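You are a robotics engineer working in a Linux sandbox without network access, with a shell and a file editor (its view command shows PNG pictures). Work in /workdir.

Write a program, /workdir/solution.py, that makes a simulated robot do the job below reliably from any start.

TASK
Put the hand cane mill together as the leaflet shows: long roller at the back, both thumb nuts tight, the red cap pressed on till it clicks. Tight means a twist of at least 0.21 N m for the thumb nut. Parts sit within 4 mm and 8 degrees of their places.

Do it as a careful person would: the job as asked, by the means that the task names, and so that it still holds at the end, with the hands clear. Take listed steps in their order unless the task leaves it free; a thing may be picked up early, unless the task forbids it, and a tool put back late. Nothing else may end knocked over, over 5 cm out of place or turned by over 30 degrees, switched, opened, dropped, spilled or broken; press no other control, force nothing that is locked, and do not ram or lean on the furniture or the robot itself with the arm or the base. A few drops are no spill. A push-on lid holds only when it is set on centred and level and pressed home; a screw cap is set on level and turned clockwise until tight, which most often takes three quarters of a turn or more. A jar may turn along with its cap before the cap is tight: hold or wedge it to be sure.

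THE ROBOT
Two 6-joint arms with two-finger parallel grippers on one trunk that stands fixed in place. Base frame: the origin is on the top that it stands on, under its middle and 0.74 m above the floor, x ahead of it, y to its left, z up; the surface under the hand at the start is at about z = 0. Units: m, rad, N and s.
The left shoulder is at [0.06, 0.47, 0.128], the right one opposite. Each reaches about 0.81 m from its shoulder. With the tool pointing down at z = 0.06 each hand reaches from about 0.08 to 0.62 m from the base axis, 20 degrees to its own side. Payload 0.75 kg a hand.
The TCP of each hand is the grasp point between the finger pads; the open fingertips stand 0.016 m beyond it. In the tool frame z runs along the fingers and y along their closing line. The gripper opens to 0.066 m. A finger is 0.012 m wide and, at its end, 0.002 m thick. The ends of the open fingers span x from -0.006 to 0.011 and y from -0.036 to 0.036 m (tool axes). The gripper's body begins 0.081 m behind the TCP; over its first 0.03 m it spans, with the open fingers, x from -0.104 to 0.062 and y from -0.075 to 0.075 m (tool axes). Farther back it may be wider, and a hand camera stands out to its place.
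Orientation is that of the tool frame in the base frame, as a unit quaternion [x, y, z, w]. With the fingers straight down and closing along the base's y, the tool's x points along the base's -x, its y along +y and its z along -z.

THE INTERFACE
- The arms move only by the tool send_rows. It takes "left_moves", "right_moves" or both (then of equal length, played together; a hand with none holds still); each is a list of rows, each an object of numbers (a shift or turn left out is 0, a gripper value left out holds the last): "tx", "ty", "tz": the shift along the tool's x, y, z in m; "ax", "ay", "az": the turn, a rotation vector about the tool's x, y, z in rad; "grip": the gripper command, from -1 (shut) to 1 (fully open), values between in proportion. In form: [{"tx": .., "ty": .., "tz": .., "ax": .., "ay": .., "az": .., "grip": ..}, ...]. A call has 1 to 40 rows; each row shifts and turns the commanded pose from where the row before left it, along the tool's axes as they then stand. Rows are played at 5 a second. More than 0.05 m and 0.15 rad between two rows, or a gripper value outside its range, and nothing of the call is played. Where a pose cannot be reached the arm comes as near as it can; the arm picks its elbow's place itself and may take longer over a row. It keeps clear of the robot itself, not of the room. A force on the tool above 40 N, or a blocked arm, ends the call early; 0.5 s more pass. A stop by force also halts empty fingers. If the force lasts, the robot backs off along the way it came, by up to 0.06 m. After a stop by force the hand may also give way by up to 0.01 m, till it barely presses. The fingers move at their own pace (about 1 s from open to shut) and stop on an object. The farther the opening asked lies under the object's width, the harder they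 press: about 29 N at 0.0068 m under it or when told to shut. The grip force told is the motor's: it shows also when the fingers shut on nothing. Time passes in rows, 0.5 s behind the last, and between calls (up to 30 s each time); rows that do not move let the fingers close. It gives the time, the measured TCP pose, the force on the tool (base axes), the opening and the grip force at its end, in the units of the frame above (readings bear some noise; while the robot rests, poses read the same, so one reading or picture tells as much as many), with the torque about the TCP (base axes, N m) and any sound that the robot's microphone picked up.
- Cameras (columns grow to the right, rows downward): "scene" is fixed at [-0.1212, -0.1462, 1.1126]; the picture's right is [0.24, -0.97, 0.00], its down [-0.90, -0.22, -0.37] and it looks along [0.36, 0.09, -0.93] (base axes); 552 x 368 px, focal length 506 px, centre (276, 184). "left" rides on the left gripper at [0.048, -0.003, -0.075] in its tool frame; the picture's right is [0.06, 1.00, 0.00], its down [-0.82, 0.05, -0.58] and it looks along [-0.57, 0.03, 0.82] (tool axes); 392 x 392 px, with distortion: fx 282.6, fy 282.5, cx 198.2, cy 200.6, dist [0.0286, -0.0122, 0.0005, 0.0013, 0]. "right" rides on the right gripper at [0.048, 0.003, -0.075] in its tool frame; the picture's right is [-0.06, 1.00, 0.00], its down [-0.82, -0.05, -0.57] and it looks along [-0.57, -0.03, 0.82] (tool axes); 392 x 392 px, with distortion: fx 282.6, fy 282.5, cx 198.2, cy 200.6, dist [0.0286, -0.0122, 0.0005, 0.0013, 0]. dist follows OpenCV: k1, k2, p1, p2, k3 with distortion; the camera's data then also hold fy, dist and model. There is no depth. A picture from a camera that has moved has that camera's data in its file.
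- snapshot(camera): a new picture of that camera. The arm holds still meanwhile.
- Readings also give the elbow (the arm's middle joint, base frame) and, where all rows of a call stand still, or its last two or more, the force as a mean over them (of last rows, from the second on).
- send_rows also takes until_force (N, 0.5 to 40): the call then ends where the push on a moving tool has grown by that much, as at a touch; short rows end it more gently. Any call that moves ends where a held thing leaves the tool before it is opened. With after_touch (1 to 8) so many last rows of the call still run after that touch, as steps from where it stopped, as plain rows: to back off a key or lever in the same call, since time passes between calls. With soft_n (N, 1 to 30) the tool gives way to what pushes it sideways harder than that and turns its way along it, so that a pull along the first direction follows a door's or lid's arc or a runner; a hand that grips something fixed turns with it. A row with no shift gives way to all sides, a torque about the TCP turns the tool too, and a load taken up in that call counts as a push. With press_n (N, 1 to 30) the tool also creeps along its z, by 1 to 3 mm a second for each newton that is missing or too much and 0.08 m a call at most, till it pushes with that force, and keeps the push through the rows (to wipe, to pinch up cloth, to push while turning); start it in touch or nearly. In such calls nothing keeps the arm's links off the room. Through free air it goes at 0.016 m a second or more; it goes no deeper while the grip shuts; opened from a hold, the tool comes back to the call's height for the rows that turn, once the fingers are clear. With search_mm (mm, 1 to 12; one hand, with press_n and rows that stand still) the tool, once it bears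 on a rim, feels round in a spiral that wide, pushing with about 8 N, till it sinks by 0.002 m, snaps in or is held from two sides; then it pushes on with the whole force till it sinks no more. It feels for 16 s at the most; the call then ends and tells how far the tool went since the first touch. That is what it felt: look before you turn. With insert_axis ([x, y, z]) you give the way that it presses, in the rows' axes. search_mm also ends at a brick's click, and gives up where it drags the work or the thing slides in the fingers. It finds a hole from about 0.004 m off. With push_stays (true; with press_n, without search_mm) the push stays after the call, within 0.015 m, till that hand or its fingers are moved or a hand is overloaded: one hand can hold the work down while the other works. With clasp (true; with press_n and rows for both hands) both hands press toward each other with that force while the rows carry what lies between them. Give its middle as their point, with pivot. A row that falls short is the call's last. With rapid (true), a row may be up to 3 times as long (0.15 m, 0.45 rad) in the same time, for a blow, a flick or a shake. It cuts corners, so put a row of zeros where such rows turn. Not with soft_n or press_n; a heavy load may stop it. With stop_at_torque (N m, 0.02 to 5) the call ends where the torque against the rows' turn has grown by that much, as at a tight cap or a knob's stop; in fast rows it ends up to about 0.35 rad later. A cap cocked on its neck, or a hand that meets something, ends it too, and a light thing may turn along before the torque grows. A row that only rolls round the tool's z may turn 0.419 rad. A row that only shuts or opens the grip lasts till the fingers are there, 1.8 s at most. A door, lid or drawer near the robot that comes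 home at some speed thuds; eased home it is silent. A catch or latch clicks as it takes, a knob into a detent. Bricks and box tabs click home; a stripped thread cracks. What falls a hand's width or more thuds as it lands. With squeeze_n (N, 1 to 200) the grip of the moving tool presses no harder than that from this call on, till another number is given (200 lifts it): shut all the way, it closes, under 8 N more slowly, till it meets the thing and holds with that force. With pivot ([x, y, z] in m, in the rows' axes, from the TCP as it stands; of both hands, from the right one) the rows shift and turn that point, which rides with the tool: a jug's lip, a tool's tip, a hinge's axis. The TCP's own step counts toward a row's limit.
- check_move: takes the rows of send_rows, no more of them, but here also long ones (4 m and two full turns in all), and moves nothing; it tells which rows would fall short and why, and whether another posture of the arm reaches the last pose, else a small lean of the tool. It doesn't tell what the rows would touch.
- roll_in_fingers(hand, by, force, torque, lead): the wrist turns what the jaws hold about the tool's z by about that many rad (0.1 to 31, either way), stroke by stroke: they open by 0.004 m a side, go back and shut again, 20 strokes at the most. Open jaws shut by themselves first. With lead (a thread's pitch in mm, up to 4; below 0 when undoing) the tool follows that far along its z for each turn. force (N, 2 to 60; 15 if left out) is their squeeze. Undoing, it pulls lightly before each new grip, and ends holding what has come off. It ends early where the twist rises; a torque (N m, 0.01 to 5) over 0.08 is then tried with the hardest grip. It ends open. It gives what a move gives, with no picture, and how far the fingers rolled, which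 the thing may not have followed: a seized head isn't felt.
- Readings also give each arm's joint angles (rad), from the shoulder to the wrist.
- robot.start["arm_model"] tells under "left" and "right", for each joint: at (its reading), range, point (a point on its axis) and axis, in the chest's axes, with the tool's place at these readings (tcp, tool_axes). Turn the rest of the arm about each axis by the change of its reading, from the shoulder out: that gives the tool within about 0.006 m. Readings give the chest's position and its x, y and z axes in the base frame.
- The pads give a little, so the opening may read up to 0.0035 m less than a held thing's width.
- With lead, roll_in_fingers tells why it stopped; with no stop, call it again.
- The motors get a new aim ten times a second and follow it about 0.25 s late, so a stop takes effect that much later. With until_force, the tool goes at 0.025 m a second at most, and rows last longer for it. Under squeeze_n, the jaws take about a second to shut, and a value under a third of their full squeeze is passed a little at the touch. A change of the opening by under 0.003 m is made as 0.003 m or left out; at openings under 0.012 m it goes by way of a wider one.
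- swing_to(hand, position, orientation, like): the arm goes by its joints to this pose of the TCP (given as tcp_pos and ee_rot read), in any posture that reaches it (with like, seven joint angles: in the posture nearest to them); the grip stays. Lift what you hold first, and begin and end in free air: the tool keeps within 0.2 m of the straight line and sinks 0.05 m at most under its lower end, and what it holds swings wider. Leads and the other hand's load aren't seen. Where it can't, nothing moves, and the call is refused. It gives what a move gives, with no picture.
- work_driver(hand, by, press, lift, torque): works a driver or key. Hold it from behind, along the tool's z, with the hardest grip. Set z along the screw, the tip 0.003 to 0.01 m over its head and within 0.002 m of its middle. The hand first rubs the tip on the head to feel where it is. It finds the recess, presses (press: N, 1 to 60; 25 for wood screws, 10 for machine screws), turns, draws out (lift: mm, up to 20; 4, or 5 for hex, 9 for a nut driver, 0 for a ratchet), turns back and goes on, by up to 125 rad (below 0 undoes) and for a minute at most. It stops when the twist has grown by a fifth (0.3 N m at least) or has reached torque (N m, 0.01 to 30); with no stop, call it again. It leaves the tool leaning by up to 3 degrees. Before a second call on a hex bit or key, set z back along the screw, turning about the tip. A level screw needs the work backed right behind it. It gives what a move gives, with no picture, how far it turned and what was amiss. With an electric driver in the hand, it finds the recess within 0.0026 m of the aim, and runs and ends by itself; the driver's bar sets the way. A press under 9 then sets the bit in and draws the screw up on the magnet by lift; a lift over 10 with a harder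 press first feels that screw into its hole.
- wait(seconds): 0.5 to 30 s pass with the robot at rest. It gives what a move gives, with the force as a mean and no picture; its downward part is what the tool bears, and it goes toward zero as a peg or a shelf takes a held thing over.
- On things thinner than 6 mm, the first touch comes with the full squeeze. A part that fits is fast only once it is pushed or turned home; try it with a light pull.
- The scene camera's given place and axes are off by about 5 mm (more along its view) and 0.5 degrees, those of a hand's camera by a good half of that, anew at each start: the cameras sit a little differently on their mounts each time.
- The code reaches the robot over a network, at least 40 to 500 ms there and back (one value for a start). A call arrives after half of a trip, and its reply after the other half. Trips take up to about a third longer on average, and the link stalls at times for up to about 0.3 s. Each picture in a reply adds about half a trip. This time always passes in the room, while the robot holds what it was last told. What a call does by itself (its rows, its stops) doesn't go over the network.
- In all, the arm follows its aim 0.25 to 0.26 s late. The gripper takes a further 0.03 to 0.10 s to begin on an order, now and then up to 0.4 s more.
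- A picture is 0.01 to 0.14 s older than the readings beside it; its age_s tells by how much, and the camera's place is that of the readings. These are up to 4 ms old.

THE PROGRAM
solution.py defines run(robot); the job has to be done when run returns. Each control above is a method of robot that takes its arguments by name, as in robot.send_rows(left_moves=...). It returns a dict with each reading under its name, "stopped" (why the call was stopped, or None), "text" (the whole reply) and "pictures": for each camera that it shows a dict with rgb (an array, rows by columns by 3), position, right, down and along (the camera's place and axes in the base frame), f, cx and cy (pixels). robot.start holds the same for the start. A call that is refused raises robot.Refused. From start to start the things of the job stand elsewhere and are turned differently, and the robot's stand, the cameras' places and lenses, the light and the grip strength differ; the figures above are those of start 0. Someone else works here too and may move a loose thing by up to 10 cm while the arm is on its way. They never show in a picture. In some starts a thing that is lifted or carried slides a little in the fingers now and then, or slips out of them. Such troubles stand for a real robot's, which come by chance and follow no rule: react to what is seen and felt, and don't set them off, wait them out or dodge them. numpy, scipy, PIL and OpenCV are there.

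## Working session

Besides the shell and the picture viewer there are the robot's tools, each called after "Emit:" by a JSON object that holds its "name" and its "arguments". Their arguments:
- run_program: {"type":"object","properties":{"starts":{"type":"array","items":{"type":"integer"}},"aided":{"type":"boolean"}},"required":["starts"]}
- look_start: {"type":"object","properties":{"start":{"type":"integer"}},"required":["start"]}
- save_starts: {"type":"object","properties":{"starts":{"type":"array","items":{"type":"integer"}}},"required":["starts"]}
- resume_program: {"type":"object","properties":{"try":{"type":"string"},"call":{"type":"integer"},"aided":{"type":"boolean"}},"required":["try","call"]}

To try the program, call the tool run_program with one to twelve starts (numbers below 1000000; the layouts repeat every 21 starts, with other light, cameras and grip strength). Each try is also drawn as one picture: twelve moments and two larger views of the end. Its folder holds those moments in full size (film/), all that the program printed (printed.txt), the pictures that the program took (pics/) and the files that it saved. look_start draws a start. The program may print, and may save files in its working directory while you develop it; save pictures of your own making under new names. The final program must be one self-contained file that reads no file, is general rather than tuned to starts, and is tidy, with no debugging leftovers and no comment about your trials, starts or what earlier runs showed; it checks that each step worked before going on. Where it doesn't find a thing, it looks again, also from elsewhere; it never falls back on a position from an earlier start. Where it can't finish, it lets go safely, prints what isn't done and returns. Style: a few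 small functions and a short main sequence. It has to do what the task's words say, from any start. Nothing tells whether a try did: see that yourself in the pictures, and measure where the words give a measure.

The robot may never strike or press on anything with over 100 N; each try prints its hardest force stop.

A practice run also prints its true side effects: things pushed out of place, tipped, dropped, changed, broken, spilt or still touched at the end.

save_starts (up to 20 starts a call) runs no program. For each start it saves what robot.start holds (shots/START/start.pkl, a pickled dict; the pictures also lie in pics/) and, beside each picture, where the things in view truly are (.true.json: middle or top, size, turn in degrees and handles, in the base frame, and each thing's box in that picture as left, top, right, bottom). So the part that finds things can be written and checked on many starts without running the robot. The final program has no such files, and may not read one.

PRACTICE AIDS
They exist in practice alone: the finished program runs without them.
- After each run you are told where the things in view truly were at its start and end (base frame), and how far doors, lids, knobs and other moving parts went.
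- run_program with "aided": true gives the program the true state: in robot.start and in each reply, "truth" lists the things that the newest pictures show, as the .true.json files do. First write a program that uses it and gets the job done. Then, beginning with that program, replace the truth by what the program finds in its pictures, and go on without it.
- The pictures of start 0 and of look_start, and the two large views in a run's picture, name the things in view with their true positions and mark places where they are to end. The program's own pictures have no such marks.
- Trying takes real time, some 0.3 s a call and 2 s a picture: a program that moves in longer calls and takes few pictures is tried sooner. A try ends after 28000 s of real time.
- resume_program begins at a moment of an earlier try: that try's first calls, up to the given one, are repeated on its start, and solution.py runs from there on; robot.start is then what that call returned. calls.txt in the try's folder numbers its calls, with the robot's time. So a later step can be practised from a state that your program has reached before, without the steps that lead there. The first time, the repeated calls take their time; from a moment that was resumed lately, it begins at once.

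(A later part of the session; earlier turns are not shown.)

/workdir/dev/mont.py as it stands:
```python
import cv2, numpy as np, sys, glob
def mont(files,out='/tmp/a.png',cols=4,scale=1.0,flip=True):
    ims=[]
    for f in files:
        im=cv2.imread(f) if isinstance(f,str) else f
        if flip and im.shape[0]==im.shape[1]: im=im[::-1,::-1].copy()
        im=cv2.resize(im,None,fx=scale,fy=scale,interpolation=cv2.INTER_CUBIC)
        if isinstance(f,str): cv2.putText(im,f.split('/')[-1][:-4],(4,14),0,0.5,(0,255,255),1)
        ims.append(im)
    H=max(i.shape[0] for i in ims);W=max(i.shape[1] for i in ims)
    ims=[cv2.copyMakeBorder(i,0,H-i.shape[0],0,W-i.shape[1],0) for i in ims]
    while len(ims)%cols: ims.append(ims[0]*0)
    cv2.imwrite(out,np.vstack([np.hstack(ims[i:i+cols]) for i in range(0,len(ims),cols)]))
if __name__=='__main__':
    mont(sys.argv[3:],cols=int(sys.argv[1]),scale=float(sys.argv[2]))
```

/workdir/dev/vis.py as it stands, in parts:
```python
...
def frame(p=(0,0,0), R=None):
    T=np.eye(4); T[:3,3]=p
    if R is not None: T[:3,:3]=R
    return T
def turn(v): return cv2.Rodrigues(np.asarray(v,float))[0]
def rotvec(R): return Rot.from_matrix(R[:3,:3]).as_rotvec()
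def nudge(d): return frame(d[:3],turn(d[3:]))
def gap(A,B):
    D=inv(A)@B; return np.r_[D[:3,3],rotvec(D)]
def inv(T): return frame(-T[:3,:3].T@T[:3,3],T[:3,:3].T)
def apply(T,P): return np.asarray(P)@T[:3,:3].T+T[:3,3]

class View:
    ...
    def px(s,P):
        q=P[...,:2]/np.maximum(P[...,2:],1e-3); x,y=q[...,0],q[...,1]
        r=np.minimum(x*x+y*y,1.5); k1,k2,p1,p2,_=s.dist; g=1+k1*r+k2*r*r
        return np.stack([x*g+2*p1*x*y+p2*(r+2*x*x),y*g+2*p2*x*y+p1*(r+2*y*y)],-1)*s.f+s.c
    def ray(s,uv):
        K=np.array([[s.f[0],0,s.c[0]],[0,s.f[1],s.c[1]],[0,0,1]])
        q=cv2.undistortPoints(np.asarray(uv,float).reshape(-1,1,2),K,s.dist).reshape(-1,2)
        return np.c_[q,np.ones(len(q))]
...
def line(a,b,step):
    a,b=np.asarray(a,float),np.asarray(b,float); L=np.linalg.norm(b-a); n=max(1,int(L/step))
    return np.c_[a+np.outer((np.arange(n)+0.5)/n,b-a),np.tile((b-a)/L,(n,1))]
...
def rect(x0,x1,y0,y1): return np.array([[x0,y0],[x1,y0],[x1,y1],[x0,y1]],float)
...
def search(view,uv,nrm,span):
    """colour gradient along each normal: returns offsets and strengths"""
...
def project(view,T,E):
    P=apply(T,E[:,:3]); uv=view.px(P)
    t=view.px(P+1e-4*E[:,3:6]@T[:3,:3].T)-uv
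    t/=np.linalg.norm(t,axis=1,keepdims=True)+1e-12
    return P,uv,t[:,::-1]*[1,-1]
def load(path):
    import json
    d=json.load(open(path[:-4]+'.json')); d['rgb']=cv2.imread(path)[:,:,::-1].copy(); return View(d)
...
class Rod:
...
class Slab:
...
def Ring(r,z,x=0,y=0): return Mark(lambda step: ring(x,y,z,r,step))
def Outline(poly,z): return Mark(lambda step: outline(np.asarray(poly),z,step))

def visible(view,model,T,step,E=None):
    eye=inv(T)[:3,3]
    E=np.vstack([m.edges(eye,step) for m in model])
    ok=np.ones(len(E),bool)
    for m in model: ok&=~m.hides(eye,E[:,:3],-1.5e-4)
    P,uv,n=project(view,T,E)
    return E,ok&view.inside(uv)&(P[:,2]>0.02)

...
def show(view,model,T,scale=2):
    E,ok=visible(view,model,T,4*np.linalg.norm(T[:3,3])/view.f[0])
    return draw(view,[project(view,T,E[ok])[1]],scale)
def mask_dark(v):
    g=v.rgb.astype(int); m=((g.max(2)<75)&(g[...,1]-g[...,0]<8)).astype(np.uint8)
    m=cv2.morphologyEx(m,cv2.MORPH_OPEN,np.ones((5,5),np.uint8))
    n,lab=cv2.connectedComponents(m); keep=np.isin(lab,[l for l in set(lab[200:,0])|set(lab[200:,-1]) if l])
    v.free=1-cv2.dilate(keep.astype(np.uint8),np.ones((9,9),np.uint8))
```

```bash
cd /workdir/dev; cat > an1.py <<'E'
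import pickle,numpy as np
from scipy.spatial.transform import Rotation as Rot
np.set_printoptions(precision=1,suppress=True,linewidth=200)
L=pickle.load(open('../runs/006_start2/log.pkl','rb'))
i=[j for j,l in enumerate(L) if l[0]=='swing_to'][1]
p=np.array(L[i][1]['position']);R=Rot.from_quat(L[i][1]['orientation']).as_matrix();c=np.zeros(3)
for n,k,r in L[i:-1]:
    if n=='snapshot': continue
    if n=='send_rows':
        m=k['right_moves'][0]; c+=[m.get(a,0) for a in('tx','ty','tz')]
    e=R.T@(np.array(r['right_tcp_pos'])-p)
    rv=np.degrees(Rot.from_matrix(R.T@Rot.from_quat(r['right_ee_rot']).as_matrix()).as_rotvec())
    print(c*1000,e*1000,rv,R.T@r['right_contact_force'],np.array(r['right_joint angles'])[[0,1,3,5]])
E
python3 an1.py | cut -c1-80
```

```text
[0. 0. 0.] [-0.4  1.9 15.9] [-0.1  2.3  0.1] [-8.7  0.3 -1.4] [1.2 0.5 1.2 1.6]
[2. 0. 0.] [ 1.7  1.8 16. ] [-0.1  2.2 -0. ] [-9.  -0.  -1.6] [1.2 0.4 1.2 1.5]
[4. 0. 0.] [ 3.5  1.8 15.8] [-0.1  2.2 -0. ] [-10.9   0.5  -1.2] [1.2 0.4 1.2 1.
[6. 0. 0.] [ 5.3  1.5 15.7] [-0.1  2.2 -0. ] [-9.2 -0.1 -1.1] [1.2 0.4 1.2 1.5]
[8. 0. 0.] [ 7.5  1.8 15.5] [-0.1  2.2 -0. ] [-9.  -0.5 -2. ] [1.2 0.4 1.2 1.5]
[10.  0.  0.] [ 9.6  1.8 15.7] [-0.1  2.2 -0. ] [-8.9 -0.3 -1.6] [1.2 0.4 1.2 1.
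[12.  0.  0.] [11.3  1.5 15.1] [-0.1  2.2 -0. ] [-9.3  0.1 -1.1] [1.2 0.4 1.3 1.
[10.  0.  0.] [11.5  1.6 15.5] [-0.1  2.2 -0. ] [-3.8 -1.   1.3] [1.2 0.4 1.3 1.
[8. 0. 0.] [11.1  1.5 14.7] [-0.1  2.2  0.1] [3.2 0.  3.2] [1.2 0.4 1.3 1.5]
[6. 0. 0.] [ 8.9  1.6 10.8] [-0.   1.5 -0. ] [ 6.  -0.2  2.3] [1.2 0.4 1.2 1.5]
[4. 0. 0.] [6.5 1.5 7.6] [-0.   1.1  0.1] [6.5 0.6 1.9] [1.2 0.4 1.2 1.5]
[2. 0. 0.] [4.9 1.6 8.2] [-0.   1.1  0.1] [7.9 0.2 2.4] [1.2 0.4 1.2 1.5]
[0. 0. 0.] [3.  1.4 8. ] [-0.   1.1  0.1] [8.1 0.5 2.7] [1.2 0.4 1.2 1.5]
[-2.  0.  0.] [0.8 1.4 8.2] [-0.   1.1  0.1] [ 8.1 -0.5  2.4] [1.2 0.4 1.2 1.5]
[-4.  0.  0.] [-2.1  1.3  8.1] [-0.   1.1  0.1] [7.9 0.  3.2] [1.2 0.4 1.2 1.6]
[-6.  0.  0.] [-3.8  1.3  7.4] [-0.1  1.2  0.1] [8.  0.2 2.1] [1.2 0.4 1.2 1.6]
[-8.  0.  0.] [-6.   1.3  7.9] [-0.   1.1  0.1] [8.2 0.7 3.6] [1.2 0.5 1.1 1.6]
[-10.   0.   0.] [-7.8  1.1  7.6] [-0.   1.1  0.1] [ 8.  -0.   1.9] [1.2 0.5 1.1
[-12.   0.   0.] [-9.3  1.1  7.8] [-0.   1.1  0.1] [ 7.7 -0.7  2.1] [1.2 0.5 1.1
[-10.   0.   0.] [-9.4  1.1  7.7] [-0.   1.1  0.1] [ 0.3  0.7 -0.2] [1.2 0.5 1.1
[-8.  0.  0.] [-8.3  0.9 10.7] [-0.1  1.6  0.1] [-7.2 -0.2 -2. ] [1.2 0.5 1.1 1.
[-6.  0.  0.] [-6.6  1.  13.7] [-0.1  1.9 -0. ] [-8.9  0.4 -1.5] [1.2 0.5 1.1 1.
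[-4.  0.  0.] [-4.2  1.2 16.6] [-0.1  2.3  0.1] [-10.1  -0.1  -2. ] [1.2 0.5 1.2
[-2.  0.  0.] [-2.6  1.  16.3] [-0.1  2.2  0.1] [-10.1   0.9  -2.2] [1.2 0.5 1.2
[0. 0. 0.] [-1.1  1.2 16. ] [-0.1  2.2  0.1] [-9.8  0.2 -1.6] [1.2 0.5 1.2 1.5]
[0. 2. 0.] [-0.6  1.1 15.9] [-0.1  2.2  0.1] [-7.4 -0.3 -1.1] [1.2 0.5 1.2 1.5]
[0. 4. 0.] [-0.1  2.3 16.7] [-0.1  2.2  0.1] [-10.3  -1.2  -0.9] [1.2 0.5 1.2 1.
[0. 6. 0.] [-0.1  3.9 16.6] [-0.1  2.2  0.1] [-3.9 -0.1  1. ] [1.2 0.4 1.2 1.5]
[0. 8. 0.] [ 0.   6.3 16.3] [-0.1  2.2  0.1] [-6.4 -0.4  0.1] [1.2 0.4 1.2 1.5]
[ 0. 10.  0.] [ 0.1  8.1 16.1] [-0.1  2.2  0.1] [-7.8 -0.4 -1. ] [1.2 0.4 1.2 1.
[ 0. 12.  0.] [ 0.2 10.4 16. ] [-0.1  2.2  0.1] [-7.2  0.9 -0.5] [1.2 0.4 1.2 1.
[ 0. 10.  0.] [ 0.3 10.5 15.8] [-0.1  2.2  0.1] [-5.9  0.6 -0.6] [1.2 0.4 1.2 1.
[0. 8. 0.] [ 0.3 10.1 15.6] [-0.1  2.2  0.1] [-4.9  0.6  0.4] [1.2 0.4 1.2 1.5]
[0. 6. 0.] [ 0.2  7.9 15.6] [-0.1  2.2  0.1] [-5.6  0.  -0.9] [1.2 0.4 1.2 1.5]
[0. 4. 0.] [ 0.1  5.7 15.3] [-0.1  2.2  0.1] [-5.9  1.6 -1.1] [1.2 0.4 1.2 1.5]
[0. 2. 0.] [ 0.2  3.9 15.3] [-0.1  2.2  0.1] [-4.7 -0.1 -0.3] [1.2 0.4 1.2 1.5]
[0. 0. 0.] [ 0.5  2.  15.3] [-0.1  2.2  0.1] [-5.  -0.6 -0.7] [1.2 0.4 1.2 1.5]
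[ 0. -2.  0.] [ 0.4  0.1 15.1] [-0.1  2.   0.1] [-4.3 -0.1  0.2] [1.2 0.4 1.2 1.
[ 0. -4.  0.] [ 0.6 -1.5 14.8] [-0.1  2.   0.1] [-4.1 -0.5  0.6] [1.2 0.4 1.2 1.
[ 0. -6.  0.] [ 0.6 -3.7 14.6] [-0.1  2.   0.1] [-2.5 -0.5  0. ] [1.2 0.4 1.2 1.
[ 0. -8.  0.] [ 0.6 -6.2 14.6] [-0.1  2.   0.1] [-4.6  0.2  0.1] [1.2 0.4 1.2 1.
[  0. -10.   0.] [ 0.6 -8.1 14.5] [-0.1  2.   0.1] [-4.3 -0.3  0.2] [1.2 0.4 1.2
[  0. -12.   0.] [  0.7 -10.3  14.3] [-0.1  1.8  0.1] [-4.4 -0.1  0.6] [1.2 0.4 
[  0. -10.   0.] [  0.7 -10.3  14.2] [-0.1  1.8  0.1] [-3.2 -0.2  0.8] [1.2 0.4 
[ 0. -8.  0.] [  0.8 -10.1  14.1] [-0.1  1.8  0.1] [-5.6 -1.2  0.1] [1.2 0.4 1.2
[ 0. -6.  0.] [ 0.9 -8.  14. ] [-0.1  1.8  0.1] [-3.5 -0.9  0. ] [1.2 0.4 1.2 1.
[ 0. -4.  0.] [ 0.8 -5.  13.8] [-0.1  1.8  0.1] [-3.6 -0.6  0.4] [1.2 0.4 1.2 1.
[ 0. -2.  0.] [ 0.8 -3.7 13.6] [-0.1  1.8  0.1] [-1.9  0.1 -0.2] [1.2 0.4 1.2 1.
[0. 0. 0.] [ 0.8 -1.2 13.6] [-0.1  1.8  0.1] [-6.2 -0.4  0.2] [1.2 0.4 1.2 1.5]
[0. 0. 2.] [ 0.6 -1.1 13.6] [-0.1  1.8  0.1] [-5.5 -1.3 -1.7] [1.2 0.4 1.2 1.5]
[0. 0. 4.] [ 0.4 -1.3 15.7] [-0.1  1.7  0.1] [-6.7  0.7 -1.8] [1.2 0.4 1.2 1.5]
[0. 0. 6.] [ 0.  -1.1 16.2] [-0.   1.5  0.1] [-7.1 -0.5 -2.9] [1.2 0.4 1.2 1.5]
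[0. 0. 8.] [ 0.7 -1.2 18.8] [-0.1  1.7  0.1] [-6.2 -0.2 -2.3] [1.2 0.4 1.2 1.5]
[ 0.  0. 10.] [ 0.  -0.9 19.4] [-0.   1.5  0.1] [-5.3 -0.6 -1.9] [1.2 0.4 1.2 1.
[ 0.  0. 12.] [-0.  -1.2 21. ] [-0.1  1.4 -0. ] [-5.6  0.  -2.6] [1.2 0.4 1.2 1.
[ 0.  0. 10.] [ 0.1 -1.2 21.1] [-0.   1.5  0.1] [-2.9 -1.1  0.1] [1.2 0.4 1.2 1.
[0. 0. 8.] [ 0.8 -1.1 21. ] [-0.1  1.6  0.1] [ 0.2 -0.5  2.4] [1.2 0.4 1.2 1.5]
[0. 0. 6.] [ 1.9 -0.9 20.2] [-0.1  2.   0.1] [4.  0.1 3.2] [1.2 0.4 1.2 1.5]
[0. 0. 4.] [ 2.7 -0.8 19.9] [-0.1  2.2 -0. ] [ 3.5 -0.2  3.3] [1.2 0.4 1.2 1.5]
[0. 0. 2.] [ 2.4 -0.8 18.3] [-0.1  2.2 -0. ] [3.  0.2 2.6] [1.2 0.4 1.2 1.5]
[0. 0. 0.] [ 2.  -0.7 16.1] [-0.1  2.   0.1] [ 2.8 -1.1  3.4] [1.2 0.4 1.2 1.5]
[ 0.  0. -2.] [ 1.6 -0.8 12.9] [-0.1  1.9  0.1] [ 3.2 -0.3  2.7] [1.2 0.4 1.2 1.
[ 0.  0. -4.] [ 2.  -0.8 10.9] [-0.1  2.2  0.1] [ 3.7 -0.5  3. ] [1.2 0.4 1.2 1.
[ 0.  0. -6.] [ 2.3 -0.5  9.8] [-0.1  2.2  0.1] [2.5 0.3 2.3] [1.2 0.4 1.2 1.6]
[ 0.  0. -8.] [ 1.7 -0.7  7.5] [-0.1  2.  -0. ] [ 4.1 -0.6  1.7] [1.2 0.4 1.2 1.
[  0.   0. -10.] [ 1.7 -0.7  5.7] [-0.1  2.  -0. ] [ 2.7 -0.4  3.1] [1.2 0.4 1.2
[  0.   0. -12.] [ 1.7 -0.4  3.4] [-0.1  2.  -0. ] [3.7 0.2 3.6] [1.2 0.4 1.2 1.
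[  0.   0. -10.] [ 1.6 -0.5  3.1] [-0.1  2.  -0. ] [3.1 0.1 1.9] [1.2 0.4 1.2 1.
[ 0.  0. -8.] [ 0.5 -0.5  2.9] [-0.1  1.7  0.1] [-3.7  0.5 -1.7] [1.2 0.4 1.2 1.
[ 0.  0. -6.] [-0.4 -0.6  3.2] [-0.1  1.4  0.1] [-5.6  1.  -2.7] [1.2 0.4 1.2 1.
[ 0.  0. -4.] [-0.6 -0.6  4.4] [-0.1  1.3  0.1] [-5.3  0.5 -3. ] [1.2 0.4 1.2 1.
[ 0.  0. -2.] [ 0.1 -0.7  6.9] [-0.1  1.4  0.1] [-5.3 -0.4 -1.8] [1.2 0.4 1.2 1.
[0. 0. 0.] [-0.3 -0.4  8.7] [-0.1  1.4  0.1] [-5.4 -0.  -2.6] [1.2 0.4 1.2 1.6]
```

```bash
cd /workdir/dev; cat >> vis.py <<'E'

def edge_maps(view,blur):
    """edge strength for eight directions of the normal"""
    key=('maps',blur)
    if key not in view.__dict__.setdefault('cache',{}):
        g=cv2.GaussianBlur(view.img,(0,0),0.8)
        gx,gy=cv2.Sobel(g,cv2.CV_32F,1,0,scale=0.25),cv2.Sobel(g,cv2.CV_32F,0,1,scale=0.25)
        xx,yy,xy=[cv2.GaussianBlur((a*b).sum(2),(0,0),0.8) for a,b in((gx,gx),(gy,gy),(gx,gy))]
        maps=[]
        for a in np.arange(8)*np.pi/8:
            c,s=np.cos(a),np.sin(a); m=c*c*xx+s*s*yy+2*c*s*xy
            m=np.sqrt(np.maximum(m,0))-2*np.sqrt(np.maximum(xx+yy-m,0))
            m=np.clip((m-0.02)/0.12,0,1)*view.free
            maps.append(cv2.GaussianBlur(m.astype(np.float32),(0,0),blur))
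        view.cache[key]=np.array(maps)
    return view.cache[key]
def slide(view,model,T,span,blur=1.5):
    """turns the pose about the camera to where the outline meets most edges"""
    E,ok=visible(view,model,T,4*np.linalg.norm(T[:3,3])/view.f[0])
    if ok.sum()<10: return T
    P,uv,n=project(view,T,E[ok]); b=np.round(np.arctan2(n[:,1],n[:,0])*8/np.pi).astype(int)%8
    M=np.pad(edge_maps(view,blur),((0,0),(span,span),(span,span))); S=0
    for k,(u,v) in zip(b,np.round(uv).astype(int)): S=S+M[k,v:v+2*span+1,u:u+2*span+1]
    j,i=np.unravel_index(S.argmax(),S.shape)
    a,c=view.ray([uv.mean(0),uv.mean(0)+[i-span,j-span]])
    return frame(R=turn(np.cross(a,c)/np.linalg.norm(a)/np.linalg.norm(c)))@T
def fit(view,model,T0,sigma,spans=(6,4,2,2),start=None):
    T=T0 if start is None else start; W=np.diag(1/np.asarray(sigma,float)**2)
    for span in spans:
        E,ok=visible(view,model,T,3*np.linalg.norm(T[:3,3])/view.f[0]); E=E[ok]
        if len(E)<10: return T,0,0
        P,uv,n=project(view,T,E); off,st=search(view,uv,n,span); goal=uv+off[:,None]*n
        w0=np.clip((st-0.04)/0.1,0,1)
        J=np.stack([((view.px(apply(T@nudge(d),E[:,:3]))-uv)*n).sum(1)/1e-6 for d in np.eye(6)*1e-6],1)
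        d=np.zeros(6); g=gap(T0,T)
        for c in (0.6*span,0.35*span,0.25*span,0.25*span):
            r=off-J@d; w=w0/(1+(r/c)**2)**2/c**2*0.25
            d=np.linalg.solve(J.T@(w[:,None]*J)+W,J.T@(w*off)-W@g)
        T=T@nudge(d)
    return T,float(np.mean(w0*(abs(off-J@d)<0.8))),len(E)
mm=1e-3
FOOT=[Slab(rect(-.135,.135,-.0611,.0611),0,.026,''),Outline(rect(-.135,.135,-.0611,.0611),.0307),Outline(rect(-.1302,.1302,-.0564,.0564),.0307),
      Ring(.01125,.026,.03985,-.00036),Ring(.01125,.026,-.03985,-.00036),Ring(.01125,.026,0,.02268),Ring(.0171,.026,0,-.033),
      Rod(.0039,.026,.117,.1053,.0113,'s'),Rod(.0039,.026,.117,-.1053,.0113,'s')]
E
cat > an2.py <<'E'
from vis import *
import pickle,sys
from mont import mont
np.set_printoptions(precision=1,suppress=True,linewidth=200)
out={}
for s in (2,10,4,12):
    L=pickle.load(open(f'../runs/006_start{s}/log.pkl','rb'))
    f=[t for t in L[0][2]['truth'] if t['name']=='mill foot'][0]
    W=frame([*f['centre'][:2],0],turn([0,0,np.radians(f['yaw'])]))@frame([0,0.008,0])
    D=[];ims=[]
    for n,k,r in L:
        if n!='snapshot': last=r; continue
        h=k['camera']; v=View(r['pictures'][h]); mask_dark(v)
        T0=inv(v.T)@W; best=None
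        for dz in (0,0.008,-0.008):
            T=slide(v,FOOT,T0@frame([0,0,dz]),30,2.0)
            o=fit(v,FOOT,T0,[.03,.03,.03,.1,.1,.1],(8,5,3,2,2),T)
            if best is None or o[1]>best[1]: best=o
        T,q,N=best
        Tt=frame(last[h+'_tcp_pos'],Rot.from_quat(last[h+'_ee_rot']).as_matrix())
        D.append(dict(h=h,q=np.array(last[h+'_joint angles']),Tt=Tt,Tc=v.T,Tco=T,qual=q,W=W,F=np.r_[last[h+'_contact_force'],last[h+'_torque']]))
        true=W@inv(T)@inv(v.T)@Tt
        if s==2 and (len(D)<9 or 23<len(D)<32): print(h,round(q,2),N,(true[:3,3]-Tt[:3,3])*1000,np.degrees(rotvec(true[:3,:3]@Tt[:3,:3].T)),np.degrees(gap(Tt,true)[3:]),D[-1]['q'])
    print(s,np.sort([d['qual'] for d in D])[[0,1,2,5,10,30]]*100)
    out[s]=D
pickle.dump(out,open('/tmp/an2.pkl','wb'))
E
time python3 an2.py
```

```text
left 0.97 562 [3.3 7.9 4.1] [-0.2  4.4  0.6] [3.6 2.4 0.9] [1.1 0.4 0.  1.1 0.  2.  0.1]
left 0.9 659 [1.5 6.9 1. ] [-0.   4.7  1.1] [ 4.4 -2.  -0.3] [ 1.   0.4  0.   1.2 -0.1  1.7 -1. ]
left 0.89 454 [-0.2  5.   1.8] [-0.4  4.7  0.5] [ 4.5  0.6 -1.1] [ 1.  -0.4  0.   1.9  0.   1.5 -0.4]
left 0.9 555 [ 1.6  5.6 -0.8] [0.1 5.  0.7] [ 2.9 -4.1 -0.2] [ 1.   0.5  0.   1.  -0.2  1.7 -1.6]
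left 0.86 491 [ 2.9 14.5 -3.4] [1.4 3.8 1.6] [ 0.9  3.8 -2. ] [ 1.6 -0.4  0.   2.1 -0.3  1.2  0.9]
left 0.93 530 [1.  4.2 1.5] [-0.9  4.7  0.7] [ 4.7 -0.6 -0.7] [ 0.9 -0.1  0.   1.7  0.   1.6 -0.6]
left 0.95 459 [ 1.7 11.1  1.8] [0.9 4.3 0.6] [ 1.5  4.2 -0.6] [ 1.4 -0.1  0.   1.6 -0.   1.6  0.8]
left 0.93 510 [3.7 8.7 2.7] [-0.1  4.4 -0.1] [3.6 2.2 1.1] [1.1 0.3 0.  1.  0.  2.1 0.1]
right 0.67 455 [ 4.  -6.4  0.8] [-1.1  0.2  0.1] [-0.4  1.1  0. ] [ 0.6 -0.1  0.   1.8  0.3  1.3 -1.2]
right 0.79 546 [ 0.9  1.6 -2.3] [ 0.  -1.  -0.4] [ 0.7 -0.6  0.5] [1.3 0.4 0.  1.1 0.  1.8 0.4]
right 0.74 635 [ 3.2 -0.8  2.1] [-0.1 -0.4 -0.3] [0.4 0.2 0.4] [ 1.1  0.6  0.   0.7 -0.1  1.9 -0.7]
right 0.64 550 [ 4.9 -3.5  2.3] [-0.9 -0.2  0.1] [-0.   0.9 -0.1] [ 0.8  0.2  0.   1.4  0.2  1.4 -1. ]
right 0.75 531 [ 1.   1.4 -2.8] [ 0.1 -1.  -0.4] [ 0.8 -0.7  0.4] [ 1.3  0.2  0.   1.2 -0.   1.6  0.4]
right 0.7 559 [ 1.7 -1.9 -4.8] [-0.4 -0.6 -0.2] [0.5 0.5 0. ] [ 0.9  0.2  0.   1.4  0.2  1.4 -0.9]
right 0.8 650 [ 2.7 -3.3 -2.9] [ 1.  -0.8 -0.5] [ 1.1 -0.6  0.6] [ 1.1  0.6  0.   0.7 -0.1  1.9 -1. ]
right 0.78 568 [ 0.3  1.1 -2.2] [ 0.  -1.  -0.1] [ 0.9 -0.5 -0. ] [ 1.3  0.2  0.   1.5 -0.   1.4  0.3]
2 [58.7 63.8 66.9 73.9 77.3 89.5]
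10 [56.6 69.8 72.  74.3 80.8 92.5]
4 [68.2 68.9 68.9 74.4 80.5 88.3]
12 [69.3 69.9 71.2 76.4 80.6 91.4]
real	0m24.434s
user	0m23.863s
sys	0m0.768s
```

```bash
cd /workdir/dev; cat > kin.py <<'E'
from vis import *
SH={'left':np.array([0.06,0.47,0.128]),'right':np.array([0.06,-0.47,0.128])}
SIGN={'left':np.array([-1,1,1,-1,1,-1]),'right':np.ones(6)}
LINK=np.array([[0,0,0],[0.06,0,0.3],[0,0,0.3],[0,0,0],[0,0,0],[0,0,0.2]])
AX=np.eye(3)[[2,1,1,2,1,2]]
def theta(h,q): return np.array(q)[[0,1,3,4,5,6]]*SIGN[h]
def chain(h,th,link=LINK):
    p,R=SH[h].copy(),np.eye(3); O,A,Rs=[],[],[]
    for t,a,l in zip(th,AX,link):
        O.append(p); A.append(R@a); R=R@turn(a*t); p=p+R@l; Rs.append(R)
    return frame(p,R),np.array(O),np.array(A),Rs
def fk(h,th,link=LINK): return chain(h,th,link)[0]
def jac(h,th):
    T,O,A,_=chain(h,th); return np.vstack([np.cross(A,T[:3,3]-O).T,A.T])
def ik(h,T,near=None):
    w=T[:3,3]-LINK[5,2]*T[:3,2]-SH[h]; a=np.hypot(*LINK[1,[0,2]]); b=LINK[2,2]; off=np.arctan2(LINK[1,0],LINK[1,2])
    d=np.linalg.norm(w); c=(d*d-a*a-b*b)/(2*a*b)
    if abs(c)>1: return None
    e=np.arccos(c); t1=np.arctan2(w[1],w[0])
    t2=np.arctan2(np.hypot(w[0],w[1]),w[2])-np.arctan2(b*np.sin(e),a+b*np.cos(e))-off; t3=e+off
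    M=(turn([0,0,t1])@turn([0,t2+t3,0])).T@T[:3,:3]
    th=np.array([t1,t2,t3,np.arctan2(M[1,2],M[0,2]),np.arccos(np.clip(M[2,2],-1,1)),np.arctan2(M[2,1],-M[2,0])])
    if near is not None:
        alt=th+[0,0,0,np.pi,-2*th[4],np.pi]; alt[[3,5]]=(alt[[3,5]]+np.pi)%(2*np.pi)-np.pi
        if abs(alt-near).sum()<abs(th-near).sum(): th=alt
    return th
def grav(h,th):
    """gravity torque patterns: unit masses at elbow, wrist, TCP and off the tool's x"""
    T,O,A,Rs=chain(h,th); g=np.array([0,0,-1.]); out=[]
    for p,n in ((O[2],2),(O[3],3),(T[:3,3],6),(T[:3,3]+0.1*T[:3,0],6)):
        t=(np.cross(A,p-O)@g); t[n:]=0; out.append(t)
    return np.array(out)
E
cat > an3.py <<'E'
from kin import *
import pickle
from scipy.optimize import least_squares
np.set_printoptions(precision=2,suppress=True,linewidth=200)
out=pickle.load(open('/tmp/an2.pkl','rb'))
A=[d for D in out.values() for d in D]
def r0(x):
    l=LINK.copy(); l[1,0]+=x[0]; l[1,2]+=x[1]; l[2,2]+=x[2]; l[5]+=x[3:6]
    return np.concatenate([gap(d['Tt'],fk(d['h'],theta(d['h'],d['q']),l))[:3]+x[6]*d['Tt'][2,:3] for d in A[::3]])
o=least_squares(r0,np.zeros(7)); print('links',o.x*1000,np.std(o.fun)*1000)
print('rot',np.std([gap(d['Tt'],fk(d['h'],theta(d['h'],d['q'])))[3:] for d in A],0)*1000)
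print('cam in tool',[ (np.std([gap(d['Tt'],d['Tc']) for d in D if d['h']=='left'],0)*1000) for D in out.values()][0])
for d in A: d['th']=ik(d['h'],d['Tt'],theta(d['h'],d['q']))
for s,D in out.items():
  for h in('left','right'):
    DD=[d for d in D if d['h']==h][:23]
    for mode in (0,1):
        def res(x):
            r=[]
            for d in DD:
                g=grav(h,d['th']); G=1.0*g[0]+1.0*g[1]+0.4*g[2]
                Tt=fk(h,d['th']+x[:6]+mode*np.array([0,x[18],x[19],x[20],x[20],0])*G)
                M=inv(d['Tt'])@d['Tc']@nudge(x[6:12])
                W=d['W']@nudge(x[12:18])
                e=gap(Tt,W@inv(d['Tco'])@inv(M))
                r.append(e/[5e-4,5e-4,5e-4,3e-3,3e-3,3e-3])
            r.append(x/([.05]*6+[.003]*3+[.005]*3+[.0005,.0005,1e-5,1e-5,1e-5,.005]+[0.5]*3))
            return np.concatenate(r)
        o=least_squares(res,np.zeros(21),x_scale=0.01); x=o.x
        e=o.fun[:6*len(DD)].reshape(-1,6).std(0)*[.5,.5,.5,.17,.17,.17]
        print(s,h[0],'res',e,'off',np.degrees(x[:6]),'cam',x[6:9]*1000,np.degrees(x[9:12]),'flex',np.degrees(x[18:])*mode)
E
time python3 an3.py
```

```text
links [-0.26  0.19 -0.24 -0.06 -0.02 -0.22 -0.05] 0.28061135663639536
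rot [1.06 1.28 1.43]
cam in tool [0.34 0.43 0.39 1.95 1.97 2.18]
2 l res [0.45 0.49 0.57 0.17 0.17 0.08] off [ 2.13  0.2  -0.05 -3.77  2.1  -0.17] cam [ 1.63  0.82 -1.47] [-0.22 -0.35 -0.27] flex [0. 0. 0.]
2 l res [0.48 0.48 0.52 0.14 0.17 0.08] off [ 2.14 -0.06  1.06 -3.77  2.14 -0.13] cam [ 1.67  0.51 -1.13] [-0.17 -0.33 -0.26] flex [ 0.18 -2.5   3.42]
2 r res [1.96 1.14 3.08 0.46 0.6  0.16] off [ 0.02  0.21  0.32 -0.91 -0.84  0.78] cam [ 2.65 -1.19 -1.6 ] [-0.14  0.15  0.11] flex [0. 0. 0.]
2 r res [1.94 1.22 2.92 0.44 0.61 0.15] off [ 0.04  0.58  7.75 -0.92 -0.9   0.77] cam [ 2.49 -1.21 -1.84] [-0.24  0.15  0.12] flex [ -0.66 -17.26  14.09]
10 l res [1.37 0.72 2.27 0.23 0.4  0.28] off [-0.37 -0.32  0.62  0.17 -1.18  0.54] cam [ 3.19 -0.97  3.51] [-0.18 -0.18 -0.13] flex [0. 0. 0.]
10 l res [1.35 0.71 2.27 0.23 0.42 0.27] off [-0.38 -0.44  0.11  0.17 -1.05  0.57] cam [ 3.22 -1.36  4.05] [-0.12 -0.18 -0.13] flex [0.13 1.01 3.55]
10 r res [1.5  0.68 1.53 0.15 0.51 0.12] off [-0.32  0.24 -0.2  -0.81  0.63  1.05] cam [ 2.16 -3.48  4.57] [-0.36 -0.12 -0.11] flex [0. 0. 0.]
10 r res [1.5  0.76 1.52 0.16 0.46 0.12] off [-0.31  0.5   0.5  -0.8   0.93  1.  ] cam [ 1.89 -4.19  5.52] [-0.42 -0.15 -0.12] flex [-0.26 -2.43 11.61]
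4 l res [0.63 0.57 1.2  0.13 0.23 0.08] off [ 0.06 -0.08  0.67  0.15 -0.27 -0.13] cam [ 1.95 -0.51  0.44] [-0.35  0.11  0.05] flex [0. 0. 0.]
4 l res [0.59 0.6  1.15 0.13 0.24 0.08] off [ 0.06  0.22  2.65  0.16 -0.36 -0.14] cam [ 1.98 -0.19  0.02] [-0.38  0.11  0.05] flex [-0.41 -4.53  1.63]
4 r res [1.38 1.55 2.12 0.41 0.36 0.2 ] off [-0.66 -0.38  0.23  2.42 -1.94 -0.02] cam [ 2.15 -3.68  8.3 ] [-0.12  0.1   0.07] flex [0. 0. 0.]
4 r res [1.41 1.54 1.88 0.41 0.31 0.21] off [-0.67 -0.16  5.99  2.39 -1.89 -0.03] cam [ 2.15 -4.32  8.23] [0.   0.13 0.07] flex [ -0.58 -13.72  17.89]
12 l res [0.56 1.18 0.98 0.16 0.2  0.23] off [ 0.55  0.15  0.27 -0.54  0.22  0.41] cam [ 1.16 -0.05  1.17] [-0.45  0.05  0.02] flex [0. 0. 0.]
12 l res [0.55 1.17 0.98 0.16 0.18 0.22] off [ 0.54  0.07  0.09 -0.51  0.4   0.42] cam [ 1.23 -0.7   1.98] [-0.38  0.04  0.01] flex [0.06 0.03 6.64]
12 r res [2.32 1.27 1.55 0.28 0.6  0.23] off [-0.52 -0.46  0.73  1.32 -0.94  0.17] cam [ 2.02 -0.81 -2.29] [ 0.15 -0.11 -0.13] flex [0. 0. 0.]
12 r res [2.3  1.24 1.5  0.29 0.57 0.25] off [-0.56 -0.64  2.07  1.42 -0.51  0.23] cam [ 2.06 -2.18 -0.74] [ 0.25 -0.21 -0.2 ] flex [ 0.04 -3.78 18.57]
real	0m18.859s
user	0m18.929s
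sys	0m0.075s
```

```bash
cd /workdir/dev; cat > plot.py <<'E'
import numpy as np, cv2
def scatter(x,y,c=None,title='',w=330,h=240,ylim=None,lines=False):
    x=np.asarray(x,float);y=np.asarray(y,float); im=np.full((h,w,3),255,np.uint8)
    x0,x1=x.min(),x.max()+1e-9; y0,y1=ylim or (y.min(),y.max()+1e-9)
    X=(35+(x-x0)/(x1-x0)*(w-45)).astype(int); Y=(h-20-(y-y0)/(y1-y0)*(h-40)).astype(int)
    if x0<0<x1: u=int(35-x0/(x1-x0)*(w-45)); cv2.line(im,(u,20),(u,h-20),(200,200,200))
    if y0<0<y1: v=int(h-20+y0/(y1-y0)*(h-40)); cv2.line(im,(35,v),(w-10,v),(200,200,200))
    cols=[(255,0,0),(0,0,255),(0,150,0),(0,0,0),(200,0,200),(0,160,220)]
    for i in range(len(x)):
        cv2.circle(im,(X[i],Y[i]),2,cols[int(c[i])%6] if c is not None else cols[0],-1)
        if lines and i: cv2.line(im,(X[i-1],Y[i-1]),(X[i],Y[i]),(150,150,150))
    for t,p in ((title,(60,12)),(f'{y1:.3g}',(0,22)),(f'{y0:.3g}',(0,h-20)),(f'{x0:.3g}',(30,h-5)),(f'{x1:.3g}',(w-45,h-5))): cv2.putText(im,t,p,0,0.4,(0,0,0))
    cv2.rectangle(im,(0,0),(w-1,h-1),(120,120,120)); return im
def grid(ims,cols,out='/tmp/a.png'):
    while len(ims)%cols: ims.append(ims[0]*0)
    cv2.imwrite(out,np.vstack([np.hstack(ims[i:i+cols]) for i in range(0,len(ims),cols)]))
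E
cat > an4.py <<'E'
from kin import *
from plot import *
import pickle
from scipy.optimize import least_squares
np.set_printoptions(precision=2,suppress=True,linewidth=200)
out=pickle.load(open('/tmp/an2.pkl','rb'))
ims=[]
for s,h in ((2,'right'),(10,'left'),(4,'right'),(12,'right'),(12,'left')):
    DD=[d for d in out[s] if d['h']==h]
    for d in DD: d['th']=ik(h,d['Tt'],theta(h,d['q']))
    M0=inv(DD[0]['Tt'])@DD[0]['Tc']
    N=23
    def dq(x):
        return np.array([ik(h,d['W']@nudge(x[6:12])@inv(d['Tco'])@inv(M0@nudge(x[:6])),d['th'])-d['th'] for d in DD])
    def res(x):
        e=dq(x)[:N]; e=e-e.mean(0)
        return np.r_[(e/np.radians([.15,.07,.07,.4,.6,.3])).ravel(),x/([.003]*3+[.005]*3+[.0005,.0005,1e-5,1e-5,1e-5,.005])]
    o=least_squares(res,np.zeros(12),x_scale=0.01); e=np.degrees(dq(o.x)); print(o.x*1000)
    th=np.array([d['th'] for d in DD]); mv=np.diff(th,axis=0,prepend=th[:1])>0
    g=np.array([grav(h,t) for t in th]); G=g[:,0]+g[:,1]+0.4*g[:,2]-0.05*g[:,3]+0.05*g[:,2]
    for j in range(6):
        ims.append(scatter(G[:,j] if j else th[:,0],e[:,j],mv[:,j]+2*(np.arange(len(DD))>=N),f'{s}{h[0]} j{j+1}',w=300,h=200))
grid(ims,6)
E
time python3 an4.py
```

```text
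[  5.22  -6.14   1.54  -5.05  -0.1   -0.89   6.51  -2.54   0.    -0.    -0.   -21.6 ]
[ 3.79 -1.84  2.86 -6.03 -3.09 -2.78  1.71  0.57  0.   -0.    0.   -0.83]
[  3.7   -6.93   8.2   -4.63   3.61   1.94   0.76  -1.15  -0.01  -0.     0.   -39.63]
[  8.06  -3.94   8.6    1.39   1.87   0.05  10.24  -4.29   0.01  -0.    -0.   -14.03]
[ 1.59  0.09  1.25 -9.22  1.54  0.84 -0.52 -0.54 -0.   -0.   -0.   17.77]
real	0m1.595s
user	0m1.710s
sys	0m0.064s
```

View /tmp/a.png

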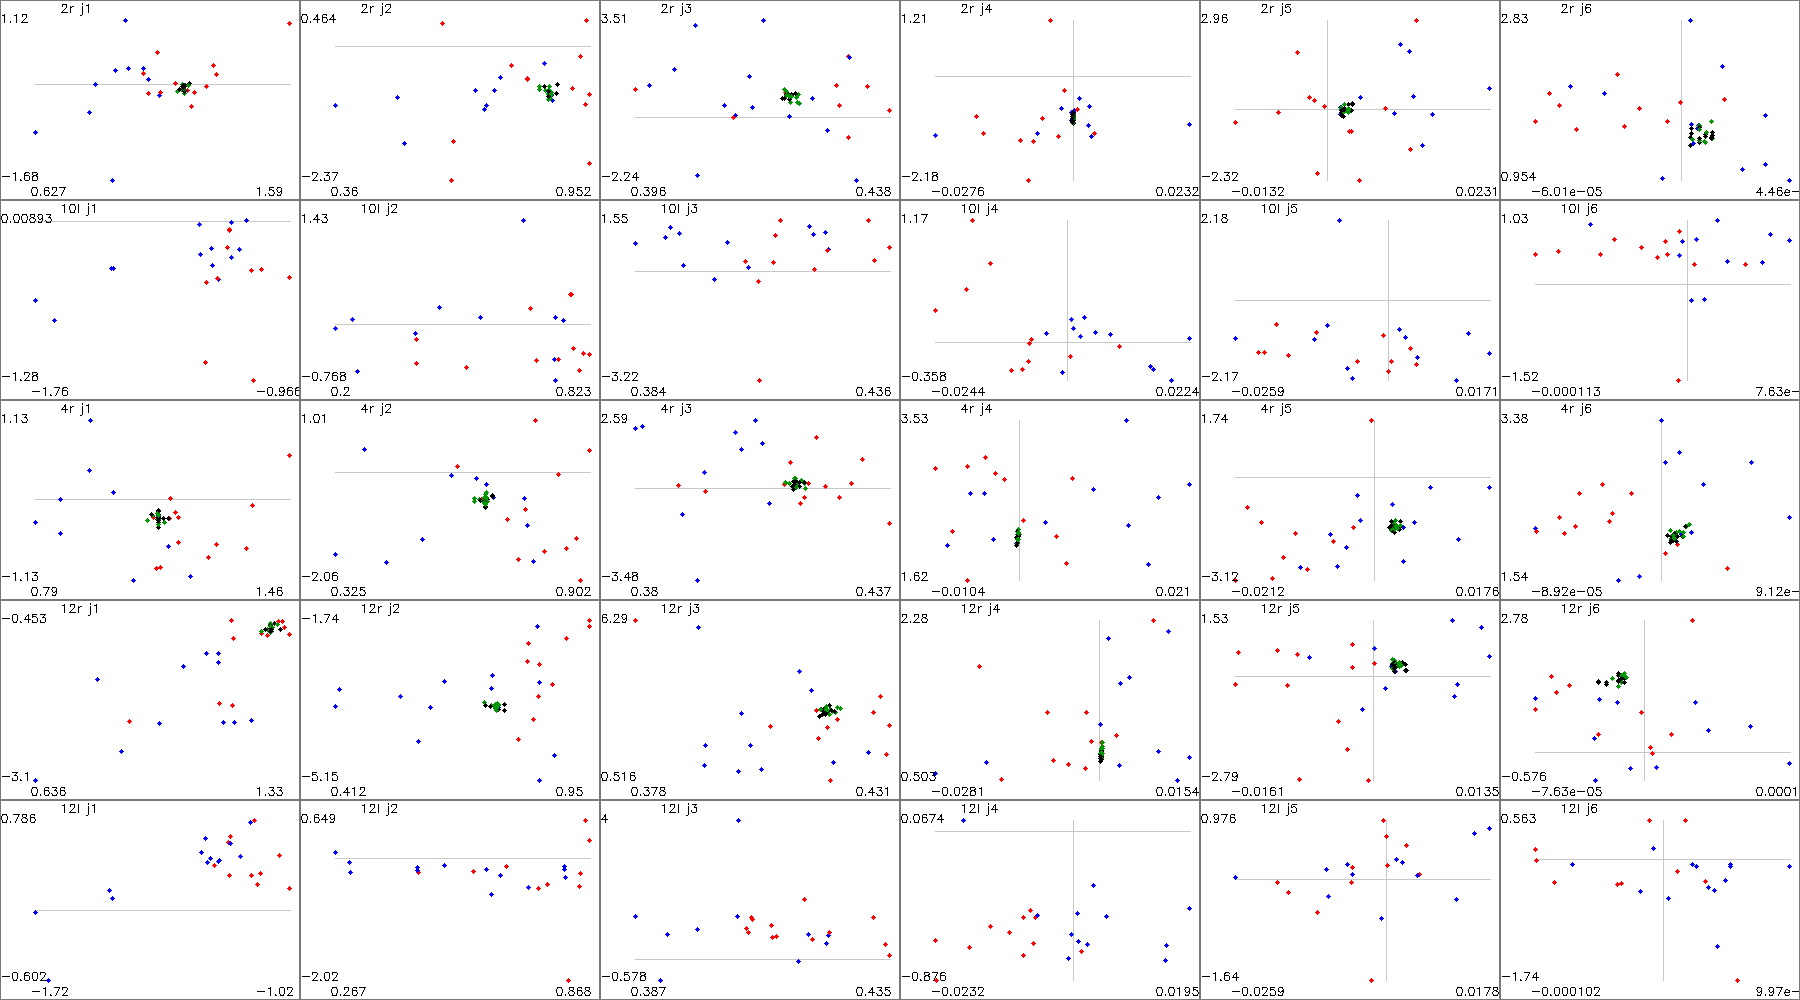

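```bash
cd /workdir/dev; cat > an5.py <<'E'
from kin import *
from mont import mont
import pickle
out=pickle.load(open('/tmp/an2.pkl','rb'))
ims=[]
for s,idx in ((2,(23,26,30)),(12,(24,25,27))):
    L=[l for l in pickle.load(open(f'../runs/006_start{s}/log.pkl','rb')) if l[0]=='snapshot']
    for i in idx:
        p=L[i][2]['pictures'][L[i][1]['camera']]; v=View(p); mask_dark(v)
        ims.append(show(v,FOOT,out[s][i]['Tco']))
    print({k:p[k] for k in p if k in('f','fy','cx','cy','dist','model','age_s')})
mont(ims,cols=3,scale=0.85)
for s in range(20):
    d=pickle.load(open(f'../shots/{s}/start.pkl','rb'))['pictures']
    if s<6: print([(p['f'],p.get('fy'),p['cx'],p['cy'],p.get('model'),list(p.get('dist',[]))[:2]) for p in d.values()])
E
python3 an5.py | sed 's/np.float64//g'
```

```text
{'f': 282.6, 'cx': 198.2, 'cy': 200.6, 'fy': 282.5, 'dist': array([ 0.0286, -0.0122,  0.0005,  0.0013,  0.    ]), 'model': 'radial', 'age_s': 0.082}
{'f': 282.6, 'cx': 198.2, 'cy': 200.6, 'fy': 282.5, 'dist': array([ 0.0286, -0.0122,  0.0005,  0.0013,  0.    ]), 'model': 'radial', 'age_s': 0.03}
[(505.5, None, 276.0, 184.0, None, []), (282.6, 282.5, 198.2, 200.6, 'radial', [(0.0286), (-0.0122)]), (282.6, 282.5, 198.2, 200.6, 'radial', [(0.0286), (-0.0122)])]
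[(477.5, None, 276.0, 184.0, None, []), (282.6, 282.5, 198.2, 200.6, 'radial', [(0.0286), (-0.0122)]), (282.6, 282.5, 198.2, 200.6, 'radial', [(0.0286), (-0.0122)])]
[(451.1, None, 276.0, 184.0, None, []), (282.6, 282.5, 198.2, 200.6, 'radial', [(0.0286), (-0.0122)]), (282.6, 282.5, 198.2, 200.6, 'radial', [(0.0286), (-0.0122)])]
[(364.5, None, 276.0, 184.0, None, []), (282.6, 282.5, 198.2, 200.6, 'radial', [(0.0286), (-0.0122)]), (282.6, 282.5, 198.2, 200.6, 'radial', [(0.0286), (-0.0122)])]
[(434.7, None, 276.0, 184.0, None, []), (282.6, 282.5, 198.2, 200.6, 'radial', [(0.0286), (-0.0122)]), (282.6, 282.5, 198.2, 200.6, 'radial', [(0.0286), (-0.0122)])]
[(423.9, None, 276.0, 184.0, None, []), (282.6, 282.5, 198.2, 200.6, 'radial', [(0.0286), (-0.0122)]), (282.6, 282.5, 198.2, 200.6, 'radial', [(0.0286), (-0.0122)])]
```

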